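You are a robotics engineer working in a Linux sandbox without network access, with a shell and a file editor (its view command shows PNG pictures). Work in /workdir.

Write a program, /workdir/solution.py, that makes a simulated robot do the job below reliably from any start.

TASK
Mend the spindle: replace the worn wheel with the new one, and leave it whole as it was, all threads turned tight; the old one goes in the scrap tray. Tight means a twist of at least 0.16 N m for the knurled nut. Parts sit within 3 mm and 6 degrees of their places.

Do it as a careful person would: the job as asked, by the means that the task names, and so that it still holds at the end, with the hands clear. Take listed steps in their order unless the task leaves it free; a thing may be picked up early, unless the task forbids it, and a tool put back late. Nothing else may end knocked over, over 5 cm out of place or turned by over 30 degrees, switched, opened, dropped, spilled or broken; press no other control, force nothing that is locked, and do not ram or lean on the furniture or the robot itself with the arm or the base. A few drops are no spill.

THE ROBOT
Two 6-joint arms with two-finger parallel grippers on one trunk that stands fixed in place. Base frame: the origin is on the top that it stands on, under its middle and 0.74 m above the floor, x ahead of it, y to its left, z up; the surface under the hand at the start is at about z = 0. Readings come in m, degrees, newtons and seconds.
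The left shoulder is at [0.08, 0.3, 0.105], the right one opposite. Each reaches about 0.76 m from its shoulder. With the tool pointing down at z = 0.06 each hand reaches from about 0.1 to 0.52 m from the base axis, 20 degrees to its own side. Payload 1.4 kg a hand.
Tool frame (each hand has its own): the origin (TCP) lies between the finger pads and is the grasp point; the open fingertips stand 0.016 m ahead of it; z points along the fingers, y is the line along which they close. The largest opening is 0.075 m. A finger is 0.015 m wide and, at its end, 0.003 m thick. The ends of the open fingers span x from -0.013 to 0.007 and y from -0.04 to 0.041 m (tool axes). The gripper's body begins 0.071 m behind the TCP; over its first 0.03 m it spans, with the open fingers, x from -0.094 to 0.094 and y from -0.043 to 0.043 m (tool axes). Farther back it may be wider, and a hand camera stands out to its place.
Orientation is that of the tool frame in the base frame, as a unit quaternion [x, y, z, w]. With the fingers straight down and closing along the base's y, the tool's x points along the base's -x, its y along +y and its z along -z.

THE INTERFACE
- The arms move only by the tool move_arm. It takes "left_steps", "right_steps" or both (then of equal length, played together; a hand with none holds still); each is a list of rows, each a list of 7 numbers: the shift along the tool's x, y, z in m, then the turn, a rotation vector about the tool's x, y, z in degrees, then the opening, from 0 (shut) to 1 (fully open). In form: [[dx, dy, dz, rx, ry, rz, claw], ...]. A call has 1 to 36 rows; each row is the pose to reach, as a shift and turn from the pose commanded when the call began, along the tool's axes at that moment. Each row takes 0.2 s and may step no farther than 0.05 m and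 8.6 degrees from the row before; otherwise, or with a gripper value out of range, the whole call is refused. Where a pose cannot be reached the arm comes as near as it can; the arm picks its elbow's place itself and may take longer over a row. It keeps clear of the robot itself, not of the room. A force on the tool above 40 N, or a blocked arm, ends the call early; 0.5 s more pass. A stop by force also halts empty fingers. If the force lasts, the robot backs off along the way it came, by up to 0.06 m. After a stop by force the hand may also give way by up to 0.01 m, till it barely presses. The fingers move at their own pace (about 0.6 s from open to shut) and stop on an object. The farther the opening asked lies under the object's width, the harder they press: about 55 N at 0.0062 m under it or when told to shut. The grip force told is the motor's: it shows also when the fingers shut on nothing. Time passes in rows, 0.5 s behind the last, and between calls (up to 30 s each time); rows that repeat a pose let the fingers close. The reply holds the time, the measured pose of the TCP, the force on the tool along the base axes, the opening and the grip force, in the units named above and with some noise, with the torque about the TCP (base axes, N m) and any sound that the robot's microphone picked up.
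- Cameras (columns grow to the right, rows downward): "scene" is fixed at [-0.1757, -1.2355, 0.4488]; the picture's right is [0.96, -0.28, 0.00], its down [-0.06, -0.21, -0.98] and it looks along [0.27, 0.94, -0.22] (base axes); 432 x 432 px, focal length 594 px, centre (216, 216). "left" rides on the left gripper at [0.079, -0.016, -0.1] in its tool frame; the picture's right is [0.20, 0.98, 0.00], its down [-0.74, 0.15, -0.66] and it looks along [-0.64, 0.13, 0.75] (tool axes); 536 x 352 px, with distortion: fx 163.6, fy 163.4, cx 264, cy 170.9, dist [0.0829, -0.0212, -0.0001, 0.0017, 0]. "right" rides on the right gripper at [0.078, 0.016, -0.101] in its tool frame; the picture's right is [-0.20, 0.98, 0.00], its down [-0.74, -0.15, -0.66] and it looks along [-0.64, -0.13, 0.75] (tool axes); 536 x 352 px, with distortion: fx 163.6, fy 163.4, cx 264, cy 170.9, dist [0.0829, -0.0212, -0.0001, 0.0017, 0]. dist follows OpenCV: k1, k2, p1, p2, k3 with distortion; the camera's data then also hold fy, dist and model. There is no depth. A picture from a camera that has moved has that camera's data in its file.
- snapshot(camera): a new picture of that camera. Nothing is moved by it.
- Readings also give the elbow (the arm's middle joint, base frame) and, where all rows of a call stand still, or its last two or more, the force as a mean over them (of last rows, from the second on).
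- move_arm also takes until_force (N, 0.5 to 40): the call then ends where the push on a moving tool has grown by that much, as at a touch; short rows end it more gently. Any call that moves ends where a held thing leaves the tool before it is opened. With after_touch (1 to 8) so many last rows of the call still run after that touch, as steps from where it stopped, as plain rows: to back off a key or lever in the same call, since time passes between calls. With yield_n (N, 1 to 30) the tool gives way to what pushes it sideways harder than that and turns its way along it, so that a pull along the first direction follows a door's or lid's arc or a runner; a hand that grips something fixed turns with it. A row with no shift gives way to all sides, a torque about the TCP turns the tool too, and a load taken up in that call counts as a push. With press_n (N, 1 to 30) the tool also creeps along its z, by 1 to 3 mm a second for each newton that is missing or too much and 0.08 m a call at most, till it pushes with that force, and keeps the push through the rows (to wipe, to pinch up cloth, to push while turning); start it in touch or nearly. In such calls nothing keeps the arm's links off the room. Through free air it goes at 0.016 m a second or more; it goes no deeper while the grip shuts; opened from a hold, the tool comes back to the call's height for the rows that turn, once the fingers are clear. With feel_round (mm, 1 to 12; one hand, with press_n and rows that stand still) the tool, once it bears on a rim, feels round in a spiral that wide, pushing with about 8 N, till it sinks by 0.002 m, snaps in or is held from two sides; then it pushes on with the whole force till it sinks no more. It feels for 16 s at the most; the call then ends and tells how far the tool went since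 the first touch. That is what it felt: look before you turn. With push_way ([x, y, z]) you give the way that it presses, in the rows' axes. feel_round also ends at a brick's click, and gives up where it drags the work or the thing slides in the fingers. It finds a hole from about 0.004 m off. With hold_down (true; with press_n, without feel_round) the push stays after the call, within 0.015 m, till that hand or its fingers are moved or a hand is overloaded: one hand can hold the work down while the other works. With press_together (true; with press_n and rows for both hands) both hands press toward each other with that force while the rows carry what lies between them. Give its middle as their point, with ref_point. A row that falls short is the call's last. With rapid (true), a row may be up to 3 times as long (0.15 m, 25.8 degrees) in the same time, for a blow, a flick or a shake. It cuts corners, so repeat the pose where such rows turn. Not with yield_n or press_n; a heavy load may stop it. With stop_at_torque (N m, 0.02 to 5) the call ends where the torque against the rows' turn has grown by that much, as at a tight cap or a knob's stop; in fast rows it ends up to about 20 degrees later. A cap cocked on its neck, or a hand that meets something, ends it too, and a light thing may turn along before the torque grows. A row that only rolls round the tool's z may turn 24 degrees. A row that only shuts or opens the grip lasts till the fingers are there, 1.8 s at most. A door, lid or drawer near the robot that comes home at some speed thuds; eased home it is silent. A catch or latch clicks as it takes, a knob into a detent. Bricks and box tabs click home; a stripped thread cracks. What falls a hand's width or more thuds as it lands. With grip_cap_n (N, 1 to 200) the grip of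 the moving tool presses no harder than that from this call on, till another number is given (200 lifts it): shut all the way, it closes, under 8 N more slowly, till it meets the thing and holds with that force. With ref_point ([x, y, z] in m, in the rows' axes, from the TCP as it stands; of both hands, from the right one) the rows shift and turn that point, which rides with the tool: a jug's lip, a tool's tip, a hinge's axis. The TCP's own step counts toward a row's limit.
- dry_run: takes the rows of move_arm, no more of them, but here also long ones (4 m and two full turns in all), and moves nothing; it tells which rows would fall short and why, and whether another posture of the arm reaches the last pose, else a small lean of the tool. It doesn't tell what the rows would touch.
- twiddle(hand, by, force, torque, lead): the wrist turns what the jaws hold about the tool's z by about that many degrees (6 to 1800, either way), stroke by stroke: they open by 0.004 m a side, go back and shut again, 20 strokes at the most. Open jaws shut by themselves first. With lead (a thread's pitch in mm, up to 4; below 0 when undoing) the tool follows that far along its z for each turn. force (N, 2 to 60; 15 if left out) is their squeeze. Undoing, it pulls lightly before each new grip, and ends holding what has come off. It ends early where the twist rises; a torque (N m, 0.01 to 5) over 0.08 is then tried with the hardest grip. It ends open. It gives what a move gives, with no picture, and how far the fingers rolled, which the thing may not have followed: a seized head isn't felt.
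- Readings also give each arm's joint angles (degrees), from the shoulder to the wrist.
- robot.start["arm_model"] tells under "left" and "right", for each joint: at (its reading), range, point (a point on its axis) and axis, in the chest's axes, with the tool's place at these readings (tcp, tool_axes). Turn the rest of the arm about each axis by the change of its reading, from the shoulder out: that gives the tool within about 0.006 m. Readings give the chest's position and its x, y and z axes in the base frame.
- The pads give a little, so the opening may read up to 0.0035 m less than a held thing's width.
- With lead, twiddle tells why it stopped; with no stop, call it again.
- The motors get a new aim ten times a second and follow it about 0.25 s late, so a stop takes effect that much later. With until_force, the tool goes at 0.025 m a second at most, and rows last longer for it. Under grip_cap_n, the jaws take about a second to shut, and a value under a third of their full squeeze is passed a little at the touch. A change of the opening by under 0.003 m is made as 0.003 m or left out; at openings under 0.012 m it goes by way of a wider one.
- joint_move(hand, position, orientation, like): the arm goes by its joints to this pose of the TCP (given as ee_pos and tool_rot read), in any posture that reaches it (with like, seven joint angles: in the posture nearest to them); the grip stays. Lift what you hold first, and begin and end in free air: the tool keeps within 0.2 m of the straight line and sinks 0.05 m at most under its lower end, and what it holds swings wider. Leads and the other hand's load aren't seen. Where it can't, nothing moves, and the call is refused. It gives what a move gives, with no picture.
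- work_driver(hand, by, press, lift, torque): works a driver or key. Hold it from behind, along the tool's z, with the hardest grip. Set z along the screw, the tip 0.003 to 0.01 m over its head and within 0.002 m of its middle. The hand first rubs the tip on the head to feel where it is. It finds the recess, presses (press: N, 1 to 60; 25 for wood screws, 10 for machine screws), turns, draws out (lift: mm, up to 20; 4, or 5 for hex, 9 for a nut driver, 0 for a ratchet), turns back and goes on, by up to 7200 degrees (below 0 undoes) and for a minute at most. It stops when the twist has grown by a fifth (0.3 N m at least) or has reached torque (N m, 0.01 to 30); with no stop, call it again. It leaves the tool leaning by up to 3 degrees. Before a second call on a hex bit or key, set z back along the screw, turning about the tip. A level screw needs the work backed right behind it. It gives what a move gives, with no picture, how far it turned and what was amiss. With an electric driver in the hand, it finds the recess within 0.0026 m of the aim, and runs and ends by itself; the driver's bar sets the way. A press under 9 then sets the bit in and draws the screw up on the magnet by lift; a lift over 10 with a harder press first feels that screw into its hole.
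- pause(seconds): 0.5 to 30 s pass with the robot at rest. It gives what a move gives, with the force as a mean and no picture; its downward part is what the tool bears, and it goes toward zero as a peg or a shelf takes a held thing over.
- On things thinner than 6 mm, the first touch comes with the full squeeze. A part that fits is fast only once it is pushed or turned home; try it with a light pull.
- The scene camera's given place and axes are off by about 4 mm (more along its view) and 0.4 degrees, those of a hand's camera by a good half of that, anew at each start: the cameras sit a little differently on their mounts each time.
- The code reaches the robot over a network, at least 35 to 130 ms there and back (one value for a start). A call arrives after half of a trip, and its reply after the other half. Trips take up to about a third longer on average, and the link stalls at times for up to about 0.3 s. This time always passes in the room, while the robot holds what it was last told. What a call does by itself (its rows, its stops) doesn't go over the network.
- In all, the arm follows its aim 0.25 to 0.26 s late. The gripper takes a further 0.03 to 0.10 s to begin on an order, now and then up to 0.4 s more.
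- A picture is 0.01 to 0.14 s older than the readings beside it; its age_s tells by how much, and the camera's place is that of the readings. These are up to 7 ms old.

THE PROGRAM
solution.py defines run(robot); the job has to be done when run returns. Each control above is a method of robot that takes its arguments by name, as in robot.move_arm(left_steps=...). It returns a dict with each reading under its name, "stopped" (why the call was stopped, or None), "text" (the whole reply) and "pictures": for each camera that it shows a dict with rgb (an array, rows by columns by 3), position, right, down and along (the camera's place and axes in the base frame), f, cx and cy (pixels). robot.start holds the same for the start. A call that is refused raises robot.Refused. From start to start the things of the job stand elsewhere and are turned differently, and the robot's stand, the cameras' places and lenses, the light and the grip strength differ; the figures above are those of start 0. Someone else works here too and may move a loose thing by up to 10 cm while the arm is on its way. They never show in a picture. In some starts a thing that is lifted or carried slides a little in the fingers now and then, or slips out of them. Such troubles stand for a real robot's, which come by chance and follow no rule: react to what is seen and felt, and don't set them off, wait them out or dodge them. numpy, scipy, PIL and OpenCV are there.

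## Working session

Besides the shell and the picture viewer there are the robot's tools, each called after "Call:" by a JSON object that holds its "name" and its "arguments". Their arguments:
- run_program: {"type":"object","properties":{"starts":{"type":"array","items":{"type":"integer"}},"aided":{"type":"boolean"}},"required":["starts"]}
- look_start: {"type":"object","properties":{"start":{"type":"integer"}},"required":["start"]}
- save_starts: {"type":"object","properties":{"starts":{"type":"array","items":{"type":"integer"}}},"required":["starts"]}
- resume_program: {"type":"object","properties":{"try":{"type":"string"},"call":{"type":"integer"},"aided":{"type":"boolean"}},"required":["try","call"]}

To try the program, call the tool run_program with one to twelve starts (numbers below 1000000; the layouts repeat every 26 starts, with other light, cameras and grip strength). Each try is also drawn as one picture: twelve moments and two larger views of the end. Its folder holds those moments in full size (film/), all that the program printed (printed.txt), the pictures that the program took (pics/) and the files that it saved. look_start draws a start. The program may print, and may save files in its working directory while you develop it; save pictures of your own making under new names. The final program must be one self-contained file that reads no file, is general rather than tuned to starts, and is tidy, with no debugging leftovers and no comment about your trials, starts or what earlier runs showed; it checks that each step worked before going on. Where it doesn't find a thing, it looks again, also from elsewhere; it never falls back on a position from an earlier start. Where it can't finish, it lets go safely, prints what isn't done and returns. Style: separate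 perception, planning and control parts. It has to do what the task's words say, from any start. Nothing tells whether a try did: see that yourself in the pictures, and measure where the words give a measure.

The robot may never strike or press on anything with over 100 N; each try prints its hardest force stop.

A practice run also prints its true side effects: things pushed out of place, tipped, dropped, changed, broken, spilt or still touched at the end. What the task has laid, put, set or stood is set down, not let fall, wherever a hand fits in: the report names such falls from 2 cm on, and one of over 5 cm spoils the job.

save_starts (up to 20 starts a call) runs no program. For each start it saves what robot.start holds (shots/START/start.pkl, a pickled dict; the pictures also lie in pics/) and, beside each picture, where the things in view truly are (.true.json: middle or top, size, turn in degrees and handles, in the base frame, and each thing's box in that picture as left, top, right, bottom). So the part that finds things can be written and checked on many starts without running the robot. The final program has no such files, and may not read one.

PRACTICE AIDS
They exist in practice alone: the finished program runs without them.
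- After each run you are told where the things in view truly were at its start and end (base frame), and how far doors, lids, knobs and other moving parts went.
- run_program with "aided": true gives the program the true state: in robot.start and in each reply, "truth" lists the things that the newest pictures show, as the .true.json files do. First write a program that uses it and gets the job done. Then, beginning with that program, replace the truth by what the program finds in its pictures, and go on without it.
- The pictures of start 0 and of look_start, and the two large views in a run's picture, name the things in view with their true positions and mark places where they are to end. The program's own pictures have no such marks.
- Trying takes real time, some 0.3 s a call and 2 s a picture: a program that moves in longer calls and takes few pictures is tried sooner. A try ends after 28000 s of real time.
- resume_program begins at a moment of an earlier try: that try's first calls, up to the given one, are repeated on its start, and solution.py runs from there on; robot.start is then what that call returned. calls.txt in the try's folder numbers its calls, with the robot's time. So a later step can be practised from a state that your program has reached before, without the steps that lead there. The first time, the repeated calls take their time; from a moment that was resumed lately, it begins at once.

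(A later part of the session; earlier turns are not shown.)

View /workdir/v/a.png

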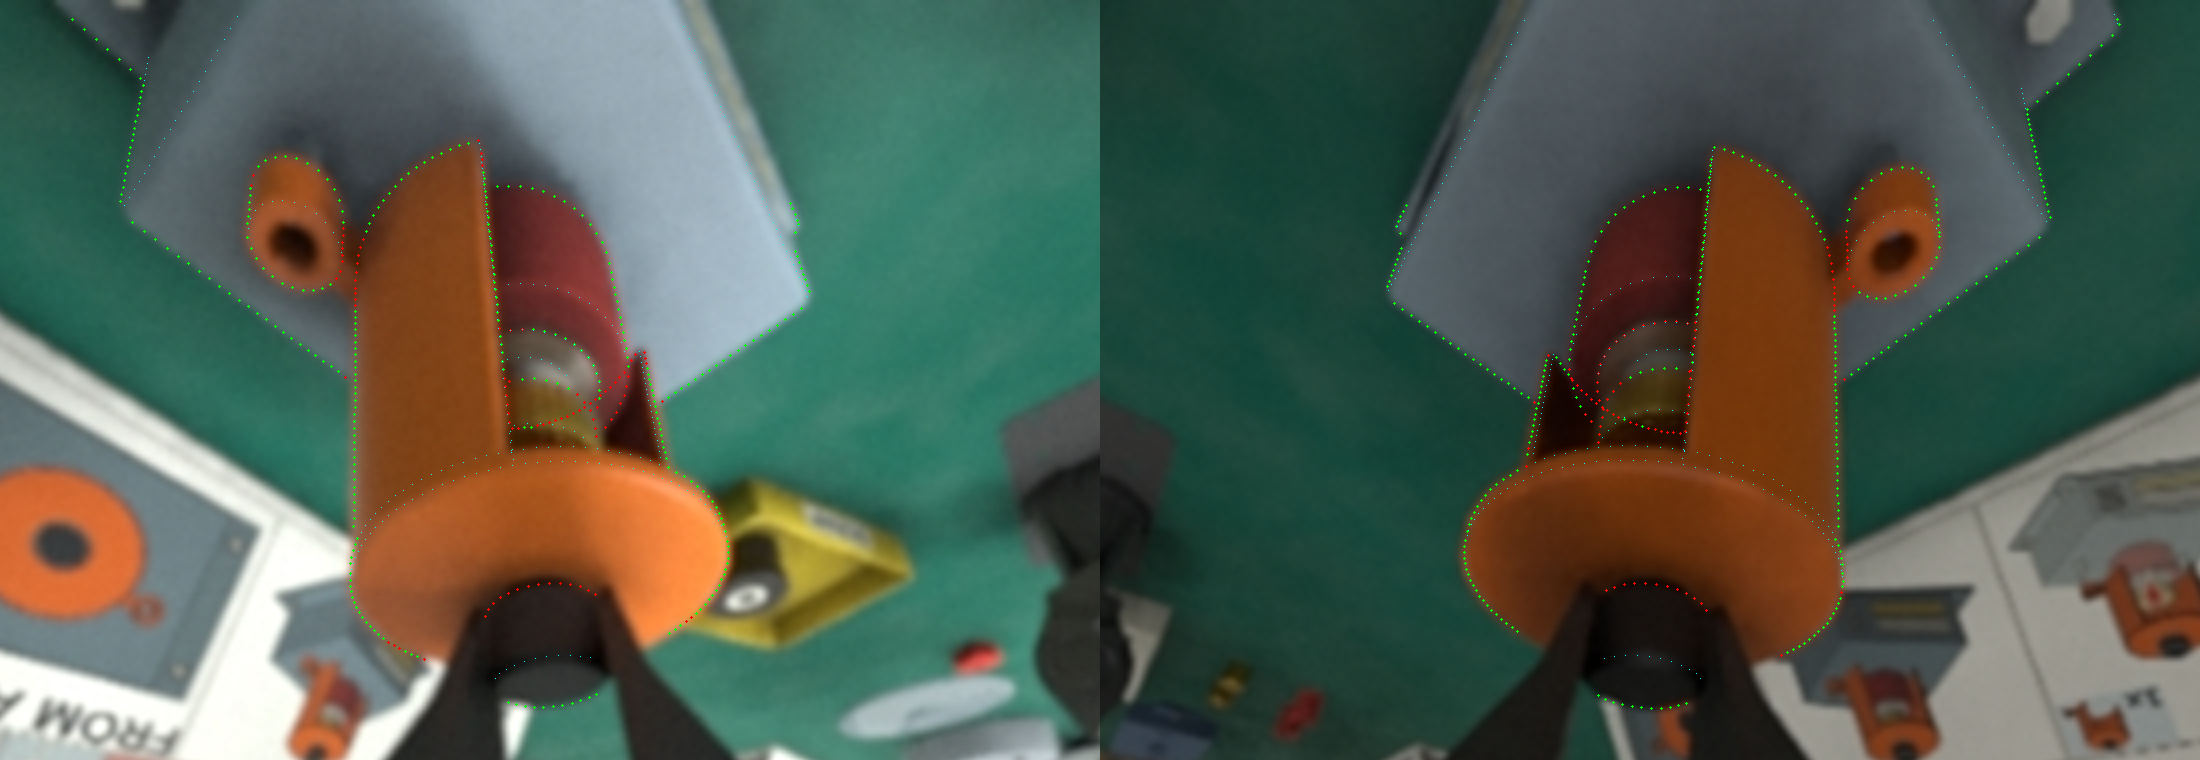

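```bash
cd /workdir && ls && wc -l src/*.py && cat src/p0_head.py src/p1_solids.py
```

```text
Q.pkl
a1.py
a2.py
a3.py
a4.py
a5.py
a6.py
a7.py
dl.py
dm.py
dq.py
dv.py
ed.py
kin.py
mk.py
mont.py
nv.py
o1
o2
pics
runs
seg.pkl
seg2.pkl
shots
solution.py
src
src_007
start0
t1.py
t10.py
t11.py
t2.py
t3.py
t4.py
t5.py
t6.py
t7.py
t8.py
t9.py
tab.py
v
x_torque.py
   39 src/base0.py
   58 src/dev.py
   13 src/e1.py
   31 src/e2.py
    9 src/e3.py
   18 src/e4.py
  103 src/p0_head.py
  109 src/p1_solids.py
  114 src/p2_things.py
  230 src/p3_vision.py
  203 src/p4_find.py
  327 src/p5_plan.py
  208 src/p6_hand.py
  133 src/p7_lookout.py
  282 src/p8_job.py
   77 src/x1.py
 1954 total
"""Replace the worn wheel of the deburring spindle.

The file has five parts: geometry, models of the things, perception, planning and control.
Lengths are in metres and angles in degrees, unless a name or comment says otherwise.
"""
from collections import namedtuple
from copy import copy
from functools import cached_property

import cv2
import numpy as np
from scipy.ndimage import binary_erosion, distance_transform_edt, gaussian_filter1d, maximum_filter1d
from scipy.optimize import least_squares
from scipy.sparse.csgraph import dijkstra
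from scipy.spatial import ConvexHull
from scipy.spatial.transform import Rotation

# ======================================================================================
# Geometry
# ======================================================================================

EX, EY, EZ = np.eye(3)


def unit(v):
    return v / np.maximum(np.linalg.norm(v, axis=-1, keepdims=True), 1e-12)


def dot(a, b):
    return np.sum(a * b, axis=-1)


def wrap(angle):
    return (angle + 180) % 360 - 180


def heading(v):
    return np.degrees(np.arctan2(v[..., 1], v[..., 0]))


def radial(angle):
    a = np.radians(angle)
    return np.stack([np.cos(a), np.sin(a), 0 * a], axis=-1)


def turn(vector):
    return Rotation.from_rotvec(vector, degrees=True).as_matrix()


def turn_of(matrix):
    return Rotation.from_matrix(matrix[:3, :3]).as_rotvec(degrees=True)


def pose(place=(0, 0, 0), axes=np.eye(3)):
    matrix = np.eye(4)
    matrix[:3, :3], matrix[:3, 3] = axes, place
    return matrix


def inverse(p):
    return pose(-p[:3, 3] @ p[:3, :3], p[:3, :3].T)


def apply(p, points):
    return np.asarray(points) @ p[:3, :3].T + p[:3, 3]


def motion(shift, rotation, pivot):
    """The rigid motion that turns about the pivot and then shifts."""
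    axes = turn(rotation)
    return pose(np.add(shift, pivot) - axes @ pivot, axes)


def standing(place, yaw=0.0, height=0.0):
    return pose((place[0], place[1], height), turn(yaw * EZ))


def raised(p, height):
    return pose(height * EZ) @ p


def yaw_of(p):
    return heading(p[:3, 0])


def lean(p):
    return np.degrees(np.arccos(np.clip(p[2, 2], -1, 1)))


def apart(a, b):
    """The distance and the angle between two poses."""
    return np.linalg.norm(a[:3, 3] - b[:3, 3]), np.linalg.norm(turn_of(inverse(a) @ b))


def between(a, b, step, step_angle):
    """Poses on the straight way from a (left out) to b."""
    distance, angle = apart(a, b)
    count = max(1, int(np.ceil(max(distance / step, angle / step_angle))))
    way = inverse(a) @ b
    rotation = turn_of(way)
    return [a @ pose(way[:3, 3] * s, turn(rotation * s)) for s in np.arange(1, count + 1) / count]


# ======================================================================================
# Models: the things as sets of simple solids
# ======================================================================================


def edge_rows(points, tangent, face_a, face_b):
    """Samples of an edge: the point, the edge's direction and the normals of its two faces."""
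    return np.stack(np.broadcast_arrays(points, tangent, face_a, face_b), axis=1)


def spread(low, high, spacing):
    count = max(1, int(round(abs(high - low) / spacing)))
    return low + (high - low) * (np.arange(count) + 0.5) / count


def tube_crossings(eye, rays, radius):
    """Where rays enter and leave an endless upright tube; inf and -inf if they miss it."""
    a = dot(rays[:, :2], rays[:, :2]) + 1e-12
    b = rays[:, :2] @ eye[:2]
    root = b * b - a * (eye[:2] @ eye[:2] - radius ** 2)
    half = np.where(root > 0, np.sqrt(np.abs(root)), -np.inf)
    return (-b - half) / a, (-b + half) / a


class Cylinder:
    """An upright cylinder with rounded rims. Its trust is the weight of its edges in a fit."""

    def __init__(self, colour, radius, low, high, fillet=0.0, at=(0, 0), trust=1.0):
        self.colour, self.radius, self.low, self.high = colour, radius, low, high
        self.fillet, self.centre, self.trust = fillet, np.array([*at, 0.0]), trust

    def rim(self, radius, z, outward, upward, spacing):
        out = radial(spread(-180, 180, np.degrees(spacing / radius)))
        return edge_rows(self.centre + radius * out + z * EZ, np.cross(EZ, out), outward * out, upward * EZ)

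    def edges(self, eye, spacing):
        radius, low, high = self.radius - self.fillet, self.low + self.fillet, self.high - self.fillet
        rows = [self.rim(radius, high, 1, 1, spacing), self.rim(radius, low, 1, -1, spacing)]
        away = np.linalg.norm((eye - self.centre)[:2])
        if away > self.radius and high - low > spacing:
            for side in (-1, 1):
                out = radial(heading(eye - self.centre) + side * np.degrees(np.arccos(self.radius / away)))
                points = self.centre + radius * out + np.outer(spread(low, high, spacing), EZ)
                across = 0.3 * np.cross(EZ, out)
                rows.append(edge_rows(points, EZ, out + across, out - across))
        return np.concatenate(rows)

    def hit(self, eye, rays):
        near, far = tube_crossings(eye - self.centre, rays, self.radius)
        ends = (np.array([[self.low], [self.high]]) - eye[2]) / (rays[:, 2] + 1e-12)
        near, far = np.maximum(near, ends.min(0)), np.minimum(far, ends.max(0))
        return np.where((near < far) & (near > 0), near, np.inf)


class Wall(Cylinder):
    """A piece of a thin tube, reaching `span` to either side of +x."""

    def __init__(self, colour, radius, bore, low, high, span):
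        super().__init__(colour, radius, low, high)
        self.bore, self.span = bore, span

    def edges(self, eye, spacing):
        rows = np.concatenate([super().edges(eye, spacing), self.rim(self.bore, self.low, -1, -1, spacing)])
        rows = [rows[(np.abs(heading(rows[:, 0])) < self.span) & (rows[:, 0, 2] < self.high)]]
        heights = np.outer(spread(self.low, self.high, spacing), EZ)
        for side in (-1, 1):
            out = radial(side * self.span)
            for radius, outward in ((self.radius, 1), (self.bore, -1)):
                rows.append(edge_rows(radius * out + heights, EZ, outward * out, side * np.cross(EZ, out)))
        return np.concatenate(rows)

    def hit(self, eye, rays):
        reach = np.array(tube_crossings(eye, rays, self.radius) + tube_crossings(eye, rays, self.bore))
        points = eye + np.clip(reach, -9, 9)[..., None] * rays
        on_wall = (np.abs(heading(points)) < self.span) & (points[..., 2] > self.low) & (points[..., 2] < self.high)
        return np.where(on_wall & (reach > 0), reach, np.inf).min(0)


class Hull:
    """A convex solid that only hides what lies behind it."""

    def __init__(self, corners):
        self.planes = ConvexHull(corners).equations

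    def hit(self, eye, rays):
        slope = rays @ self.planes[:, :3].T + 1e-12
        reach = -(self.planes[:, :3] @ eye + self.planes[:, 3]) / slope
        near = np.where(slope < 0, reach, -np.inf).max(1)
        far = np.where(slope > 0, reach, np.inf).min(1)
        return np.where((near < far) & (near > 0), near, np.inf)


class Box(Hull):
    """A box round the z axis with rounded edges."""

    def __init__(self, colour, half_x, half_y, low, high, fillet=0.0, trust=1.0):
        self.colour, self.fillet, self.trust = colour, fillet, trust
        self.centre, self.half = (low + high) / 2 * EZ, np.array([half_x, half_y, (high - low) / 2])
        super().__init__(self.centre + self.half * (2 * np.array(list(np.ndindex(2, 2, 2))) - 1))

    def edges(self, eye, spacing):
        core, rows = self.half - self.fillet, []
        for along, a, b in ((EX, EY, EZ), (EY, EZ, EX), (EZ, EX, EY)):
            line = np.outer(spread(-core @ along, core @ along, spacing), along)
            for face_a, face_b in ((a, b), (a, -b), (-a, b), (-a, -b)):
                rows.append(edge_rows(self.centre + core * (face_a + face_b) + line, along, face_a, face_b))
        return np.concatenate(rows)
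```

```bash
cd /workdir && cat src/p2_things.py src/p3_vision.py
```

```text
# The spindle's frame lies on the table under the shaft; the guard is open toward its -x.
HOUSING_TOP = 0.063
SHAFT_TOP = 0.136
PIN_TOP = 0.084
PINS = ((0.0163, 0.05), (0.0163, -0.05))
PITCH = 0.0015
THREAD_LENGTH = 0.009
HOUSING = [
    Box("housing", 0.060, 0.070, -0.01, HOUSING_TOP, 0.002),
    Box("housing", 0.062, 0.092, 0.0, 0.006, 0.0005, trust=0.6),
    Cylinder("housing", 0.019, 0.064, 0.074, trust=2),
    Cylinder("housing", 0.006, 0.06, 0.118, trust=0.3),
    Cylinder("housing", 0.005, 0.1, SHAFT_TOP, 0.001, trust=0.3),
    *(Cylinder("housing", 0.004, 0.06, PIN_TOP, at=pin, trust=0) for pin in PINS),
]

# What a search looks for first: a patch of this colour and radius at this height. Then it tries the yaws.
Mark = namedtuple("Mark", "colour radius height yaws")
Thing = namedtuple("Thing", "name solids mark")
# A part's frame lies in the middle of its foot. On the spindle the foot meets the shaft or the pins at the height
# `entry` and rests at `seat`. The pads take the part where it is `width` wide, `pad` over its foot, from the
# opening `gap` and with the tool leaning by one of `tilts`.
Part = namedtuple("Part", "name solids mark radius height entry seat width pad gap tilts")

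GUARD = Part(
    "guard",
    [Cylinder("orange", 0.0392, 0.0801, 0.0833, 0.0003), Wall("orange", 0.03865, 0.037, -0.001, 0.081, 122.4),
     Cylinder("dark", 0.0127, 0.088, 0.1047, 0.0015, trust=0.5),
     *(Cylinder("orange", 0.009, 0.0, 0.0138, 0.0005, at=pin) for pin in PINS)],
    Mark("orange", 0.039, 0.083, range(0, 360, 30)),
    radius=0.062, height=0.105, entry=PIN_TOP, seat=0.064, width=0.026, pad=0.096, gap=0.044, tilts=(25, 30, 35))
NUT = Part(
    "nut",
    [Cylinder("brass", 0.01655, 0.0, 0.0132, 0.0013), Cylinder("hole", 0.0055, 0.0132, 0.0133, trust=0.5)],
    Mark("brass", 0.017, 0.013, [0]),
    radius=0.017, height=0.013, entry=SHAFT_TOP, seat=0.120, width=0.034, pad=0.0105, gap=0.05, tilts=(12, 17, 22))
FLANGE = Part(
    "flange",
    [Cylinder("steel", 0.0192, 0.0035, 0.0036), Cylinder("steel", 0.01285, 0.0036, 0.0141, 0.0005),
     Cylinder("dark", 0.006, 0.0141, 0.0142, trust=0.7)],
    Mark("steel", 0.018, 0.007, [0]),
    radius=0.019, height=0.014, entry=SHAFT_TOP, seat=0.106, width=0.026, pad=0.014, gap=0.036, tilts=(17, 22, 27))
WORN_WHEEL = Part(
    "worn wheel",
    [Cylinder("dark", 0.0268, 0.0, 0.03, 0.0015, trust=0.2), Cylinder("dark", 0.0268, 0.028, 0.032, 0.0015),
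     Cylinder("dark", 0.0118, 0.032, 0.0321, trust=2)],
    Mark("dark", 0.027, 0.032, [0]),
    radius=0.027, height=0.032, entry=SHAFT_TOP, seat=0.074, width=0.054, pad=0.017, gap=0.07, tilts=(20, 26, 32))
NEW_WHEEL = WORN_WHEEL._replace(
    name="new wheel", mark=Mark("red", 0.027, 0.032, [0]), tilts=(20, 26, 32, 14, 38),
    solids=[Cylinder("red", 0.0269, 0.0, 0.032, 0.0015), Cylinder("steel", 0.0118, 0.032, 0.0321)])
STACK = (WORN_WHEEL, FLANGE, NUT, GUARD)


def spindle_solids(stack):
    solids = list(HOUSING)
    for part, height in stack:
        for solid in map(copy, part.solids):
            solid.low, solid.high = solid.low + height, solid.high + height
            solids.append(solid)
    return solids


SPINDLE = Thing("spindle", spindle_solids((part, part.seat) for part in STACK),
                GUARD.mark._replace(height=GUARD.seat + GUARD.mark.height))
TRAY = Thing("tray", [Box("yellow", 0.075, 0.055, 0.0, 0.03, 0.002)], Mark("yellow", 0.07, 0.02, range(0, 180, 30)))
TRAY_FLOOR = 0.004

# The leaflet's frame lies in the middle of its front foot edge; the sheet leans back toward +x.
LEAFLET_TOP = np.array([0.134, 0.0, 0.265])
LEAFLET_HALF = 0.21
LEAFLET = [Hull([np.add(corner, side * LEAFLET_HALF * EY) for side in (-1, 1)
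                 for corner in ((0, 0, -0.001), LEAFLET_TOP, (0.193, 0, -0.001))])]

# The gripper, in the tool's frame.
FULL_OPENING = 0.075
PAD = np.array([-0.001, 0.0, 0.008])
# Straight stretches of the open fingers' outline as the hand cameras see it (mm), and their outer side along y.
FINGER_EDGES = (
    ((6.3, -41.2, 13), (6.2, -43.0, 3), -1), ((2.4, 43.2, 13), (2.2, 45.2, 3), 1),
    ((7.4, -42.9, -8), (7.4, -55.7, -40), -1), ((1.9, 47.8, -8), (2.0, 61.1, -40), 1),
    ((-21.2, -39.0, 3), (-55.0, -41.4, -35), 1), ((-21.8, 38.3, 3), (-55.6, 40.6, -35), -1),
)


def gripper_solids(opening):
    finger = [(x, y, 0.017) for x in (0.007, -0.004) for y in (-0.001, 0.003)]
    finger += [(x, y, -0.07) for x in (0.007, -0.08) for y in (-0.001, 0.026)] + [(0.007, 0.026, -0.045)]
    fingers = [Hull([(x, side * (opening / 2 + y), z) for x, y, z in finger]) for side in (-1, 1)]
    return fingers + [Hull([(x, y, z) for x in (-0.095, 0.007) for y in (-0.05, 0.05) for z in (-0.062, -0.2)])]


def gripper_balls(opening, camera):
    """Balls (x, y, z, radius) that cover the gripper and its camera."""
    finger = ((0.001, 0.001, 0.013, 0.003), (-0.003, 0.003, 0.0, 0.006), (-0.022, 0.004, -0.012, 0.008),
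              (0.0, 0.007, -0.018, 0.008), (-0.005, 0.012, -0.042, 0.014), (-0.04, 0.01, -0.04, 0.014),
              (-0.008, 0.012, -0.066, 0.016), (-0.045, 0.012, -0.07, 0.016), (-0.08, 0.012, -0.07, 0.016))
    balls = [(x, side * (opening / 2 + y), z, r) for x, y, z, r in finger for side in (-1, 1)]
    balls += [(-0.008, 0, -0.075, 0.014), (-0.08, 0, -0.075, 0.014), (-0.044, 0, -0.1, 0.04),
              (-0.044, 0, -0.14, 0.032), (-0.044, 0, -0.17, 0.036), (*camera, 0.024),
              (0.045, 0.7 * camera[1], -0.115, 0.014), (0.012, 0.3 * camera[1], -0.125, 0.014)]
    return np.array(balls)


def part_balls(part):
    """Balls (x, y, z, radius) that cover a part."""
    if part is GUARD:
        balls = [(0, 0, 0.045, 0.045)] + [(*pin, 0.009, 0.011) for pin in PINS]
        return np.array(balls + [(*(0.031 * out[:2]), z, 0.012)
                                 for out in radial(np.arange(0, 360, 45)) for z in (0.01, 0.076)])
    size = part.height / 2
    return np.array([(*((part.radius - 0.8 * size) * out[:2]), size, size) for out in radial(np.arange(0, 360, 45))])


# ======================================================================================
# Perception
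# ======================================================================================

# Colour classes: the middle and half width of the hue, then the ranges of saturation and value.
COLOURS = {
    "table": (160, 28, 0.33, 2.0, 0.04, 2.0),
    "housing": (200, 75, -1.0, 0.34, 0.12, 2.0),
    "orange": (22, 11, 0.55, 2.0, 0.12, 2.0),
    "red": (0, 13, 0.42, 2.0, 0.10, 2.0),
    "yellow": (52, 11, 0.50, 2.0, 0.15, 2.0),
    "brass": (78, 48, 0.42, 2.0, 0.10, 2.0),
    "steel": (0, 999, -1.0, 0.33, 0.20, 2.0),
    "paper": (0, 999, -1.0, 0.30, 0.36, 2.0),
    "dark": (0, 999, -1.0, 0.36, -1.0, 0.33),
    "hole": (0, 999, -1.0, 2.0, -1.0, 0.20),
}
# A grey also ends where it gets lighter (1) or darker (-1).
GREYS = {"steel": (1, -1), "dark": (1,)}
TABLE_RGB = np.array([0.145, 0.33, 0.268])


def within(value, low, high, softness):
    return np.clip(0.5 + np.minimum(value - low, high - value) / softness, 0, 1)


def colour_share(hsv, name):
    hue, width, s_low, s_high, v_low, v_high = COLOURS[name]
    return (within(wrap(hsv[..., 0] - hue), -width, width, 6) * within(hsv[..., 1], s_low, s_high, 0.12)
            * within(hsv[..., 2], v_low, v_high, 0.06))


class Picture:
    """A camera picture with its lens and its given place, colour-balanced on the table top."""

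    def __init__(self, data):
        self.raw = np.asarray(data["rgb"], np.float32) / 255
        self.size = np.array(self.raw.shape[1::-1])
        self.focal = np.array([data["f"], data.get("fy", data["f"])])
        self.centre = np.array([data["cx"], data["cy"]])
        self.dist = np.array(data.get("dist", np.zeros(5)), float)
        axes = Rotation.from_matrix(np.column_stack([data["right"], data["down"], data["along"]]))
        self.given = pose(data["position"], axes.as_matrix())
        self.shares = {}

    @cached_property
    def rgb(self):
        table = colour_share(cv2.cvtColor(self.raw, cv2.COLOR_RGB2HSV), "table") > 0.9
        if table.sum() < 2000:
            return self.raw
        gain = TABLE_RGB / np.median(self.raw[table], axis=0)
        return self.raw * np.float32(np.clip(gain / gain[1], 0.92, 1.08) * np.clip(gain[1], 0.75, 1.35))

    @cached_property
    def hsv(self):
        return cv2.cvtColor(cv2.GaussianBlur(self.rgb, (0, 0), 0.7), cv2.COLOR_RGB2HSV)

    def share(self, colour):
        """How far each pixel has that colour, from 0 to 1."""
        if colour not in self.shares:
            self.shares[colour] = np.float32(colour_share(self.hsv, colour))
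        return self.shares[colour]

    def project(self, points):
        """Pixels of points in the camera's frame; far outside the picture for those out of sight."""
        k1, k2, p1, p2, k3 = self.dist
        depth = np.maximum(points[..., 2], 1e-6)
        x, y = points[..., 0] / depth, points[..., 1] / depth
        r = x * x + y * y
        gain = 1 + r * (k1 + r * (k2 + r * k3))
        flat = np.stack([x * gain + 2 * p1 * x * y + p2 * (r + 2 * x * x),
                         y * gain + 2 * p2 * x * y + p1 * (r + 2 * y * y)], axis=-1)
        return np.where((r < 4)[..., None], flat * self.focal + self.centre, -999.0)

    def rays(self, pixels):
        flat = (np.reshape(pixels, (-1, 1, 2)) - self.centre) / self.focal
        flat = cv2.undistortPointsIter(flat, np.eye(3), self.dist, None, None, (cv2.TERM_CRITERIA_COUNT, 20, 0))
        return unit(np.column_stack([flat[:, 0], np.ones(len(flat))]))

    def shows(self, pixels, margin=0):
        return np.all((pixels >= margin) & (pixels <= self.size - 1 - margin), axis=-1)


def sample(image, pixels):
    return cv2.remap(image, np.float32(pixels), None, cv2.INTER_LINEAR, borderMode=cv2.BORDER_REPLICATE)


# Visible edge samples of a model; an empty colour marks an edge with the same colour on both sides.
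Outline = namedtuple("Outline", "points tangents normals colours weights")
# A thing's pose in the camera's frame, the share of its outline that was met, and in how many samples.
Fit = namedtuple("Fit", "seen support count")


def outline(picture, solids, seen, screens=()):
    """The edges of the solids that show at the pose `seen`. Screens are (solids, pose) that may hide them."""
    eye = inverse(seen)[:3, 3]
    spacing = 2.0 * np.linalg.norm(eye - 0.3 * eye[2] * EZ) / picture.focal[0]
    rows = [solid.edges(eye, spacing) for solid in solids]
    owner = np.repeat(np.arange(len(solids)), [len(r) for r in rows])
    points, tangents, face_a, face_b = np.concatenate(rows).transpose(1, 0, 2)
    view = unit(eye - points)
    facing = np.sort([dot(face_a, view), dot(face_b, view)], axis=0)
    crease = facing[0] > 0
    normals = unit(np.cross(tangents, view))
    normals *= np.where(dot(normals, face_a + face_b) < 0, -1, 1)[:, None]
    fillet = np.array([solid.fillet for solid in solids])[owner, None]
    points = points + fillet * np.where(crease[:, None], unit(face_a + face_b), normals)

    reach = np.linalg.norm(points - eye, axis=1)
    beside = 1.6 * reach / picture.focal[0]
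    colours = np.array([solid.colour for solid in solids])
    keep = (facing[1] > 0) & picture.shows(picture.project(apply(seen, points)), 3)
    for side in (-1, 1):
        rays = unit(points + side * beside[:, None] * normals - eye)
        hits = np.array([solid.hit(eye, rays) for solid in solids])
        own = np.flatnonzero(crease | (side < 0))
        hits[owner[own], own] = np.where(hits[owner[own], own] < reach[own] - 0.03, 0, reach[own])
        keep &= hits.min(0) > reach - 3 * beside
        for screen, screen_seen in screens:
            into = inverse(screen_seen) @ seen
            for solid in screen:
                keep &= solid.hit(apply(into, eye), rays @ into[:3, :3].T) > reach
    plain = crease | (np.isfinite(hits.min(0)) & (colours[hits.argmin(0)] == colours[owner]))
    weights = np.array([solid.trust for solid in solids])[owner] * np.where(plain, 0.15, 1.0)
    keep &= weights > 0
    return Outline(points[keep], tangents[keep], normals[keep], np.where(plain, "", colours[owner])[keep],
                   weights[keep])


class EdgeScan:
    """Picture profiles across an outline, and how the outline moves with the thing's pose."""

    STEP = 0.5

    def __init__(self, picture, edges, seen, pivot, reach):
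        def pixels_of(points):
            return picture.project(apply(seen, points))

        self.picture, self.edges = picture, edges
        self.pixels = pixels_of(edges.points)
        slopes = np.stack([pixels_of(edges.points + 1e-5 * axis) - self.pixels for axis in np.eye(3)], axis=2) / 1e-5
        self.along = unit(dot(slopes, edges.tangents[:, None]))
        across = self.along[:, ::-1] * [1, -1]
        self.across = across * np.sign(dot(across, dot(slopes, edges.normals[:, None])))[:, None]
        by_shift = np.einsum("ni,nij->nj", self.across, slopes)
        self.jacobian = np.hstack([by_shift, np.radians(np.cross(edges.points - pivot, by_shift))])
        self.offsets = np.arange(-reach, reach + 0.01, self.STEP)

    def profiles(self, image, rows=slice(None)):
        line = self.pixels[rows, None] + self.offsets[:, None] * self.across[rows, None]
        return sum(sample(image, line + shift * self.along[rows, None]) for shift in (-1, 0, 1)) / 3

    def colour_steps(self):
        """For each sample and offset: how clearly the edge's colour ends there."""
        steps = np.zeros((len(self.pixels), len(self.offsets)))
        for colour in set(self.edges.colours) - {""}:
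            rows = self.edges.colours == colour
            share = self.profiles(self.picture.share(colour), rows)
            steps[rows, 4:-4] = np.maximum(share[:, :-8] - share[:, 8:], 0)
            if colour in GREYS:
                light = np.log(self.profiles(self.picture.rgb, rows).mean(2) + 0.1)
                rise = np.max([sign * (light[:, 7:-1] - light[:, 1:-7]) for sign in GREYS[colour]], axis=0)
                steps[rows, 4:-4] = np.maximum(steps[rows, 4:-4], share[:, :-8] * np.clip(3 * rise - 0.2, 0, 0.9))
        return steps

    def nearest_edges(self, window):
        """The offset of the best picture edge at each sample, and how far it is believed."""
        rgb = self.profiles(self.picture.rgb)
        slope = gaussian_filter1d(rgb, 1.3, axis=1, order=1, mode="nearest") / self.STEP
        coloured = self.edges.colours != ""
        shade = unit(rgb[:, np.abs(self.offsets + 2.5) < 0.6].mean(1))[:, None] * coloured[:, None, None]
        strength = np.linalg.norm(slope - 0.65 * dot(slope, shade)[..., None] * shade, axis=2)
        belief = np.where(coloured[:, None], np.clip(2.5 * self.colour_steps() - 0.25, 0, 1), 1)
        belief = belief * np.clip(strength / 0.015 - 0.4, 0, 1)
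        peak = (strength >= maximum_filter1d(strength, 3, axis=1)) & (np.abs(self.offsets) <= 2 * window)
        best = np.argmax(peak * belief * np.sqrt(strength) * np.exp(-0.5 * (self.offsets / window) ** 2), axis=1)
        rows = np.arange(len(best))
        before, at, after = (strength[rows, best + k] for k in (-1, 0, 1))
        fine = np.clip(0.5 * (after - before) / np.maximum(2 * at - before - after, 1e-9), -1, 1)
        return self.offsets[best] + fine * self.STEP, (peak * belief)[rows, best]


def coarse_search(scan, doubt):
    """The change of pose, within about `doubt`, that best lays the outline on the colour borders."""
    rows = np.flatnonzero(scan.edges.colours != "")
    rows = rows[::max(1, len(rows) // 150)]
    steps, jacobian = scan.colour_steps()[rows] * scan.edges.weights[rows, None], scan.jacobian[rows] * doubt
    random = np.random.default_rng(0)
    mean, cover = np.zeros(6), np.eye(6)
    for blur in (4, 3, 2, 1.5, 1, 0.7):
        soft = gaussian_filter1d(steps, blur / scan.STEP, axis=1, mode="constant") * np.hypot(1, 0.6 * blur)
        soft[:, [0, -1]] = 0
        tries = mean + random.standard_normal((1200, 6)) @ np.linalg.cholesky(cover).T
        column = np.rint((tries @ jacobian.T - scan.offsets[0]) / scan.STEP).astype(int)
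        score = soft[np.arange(len(rows)), np.clip(column, 0, soft.shape[1] - 1)].mean(1) - 0.004 * dot(tries, tries)
        best = tries[np.argsort(score)[-50:]]
        mean, cover = best[-15:].mean(0), 1.3 * np.cov(best.T) + 1e-4 * np.eye(6)
    return mean * doubt


def fit_outline(picture, edges_at, guess, doubt, pivot):
    """Fit a pose to the picture. `doubt` is the guess's spread: three shifts and three turns about the pivot."""
    doubt, pivot, seen = np.asarray(doubt, float), np.asarray(pivot, float), guess
    for window in (None, 2.0, 1.5, 1.0, 0.8, 0.8):
        edges = edges_at(seen)
        coloured = edges.colours != ""
        if coloured.sum() < 8:
            return Fit(guess, 0.0, 0)
        scan = EdgeScan(picture, edges, seen, pivot, 7 if window else 40)
        if window is None:
            change = coarse_search(scan, doubt)
        else:
            offsets, belief = scan.nearest_edges(window)
            so_far = inverse(guess) @ seen
            so_far = np.concatenate([apply(so_far, pivot) - pivot, turn_of(so_far)])
            change = np.zeros(6)
            for _ in range(4):
                miss = offsets - scan.jacobian @ change
                weighted = scan.jacobian.T * (belief * edges.weights / (1 + (2 * miss / window) ** 2) / 0.6 ** 2)
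                change = np.linalg.solve(weighted @ scan.jacobian + np.diag(doubt ** -2),
                                         weighted @ offsets - so_far / doubt ** 2)
        seen = seen @ motion(change[:3], change[3:], pivot)
    met = (belief > 0.3) & (np.abs(miss) < 0.8)
    return Fit(seen, np.average(met[coloured], weights=edges.weights[coloured]), int(met[coloured].sum()))


def fit_model(picture, solids, guess, doubt, pivot=(0, 0, 0), screens=()):
    return fit_outline(picture, lambda seen: outline(picture, solids, seen, screens), guess, doubt, pivot)
```

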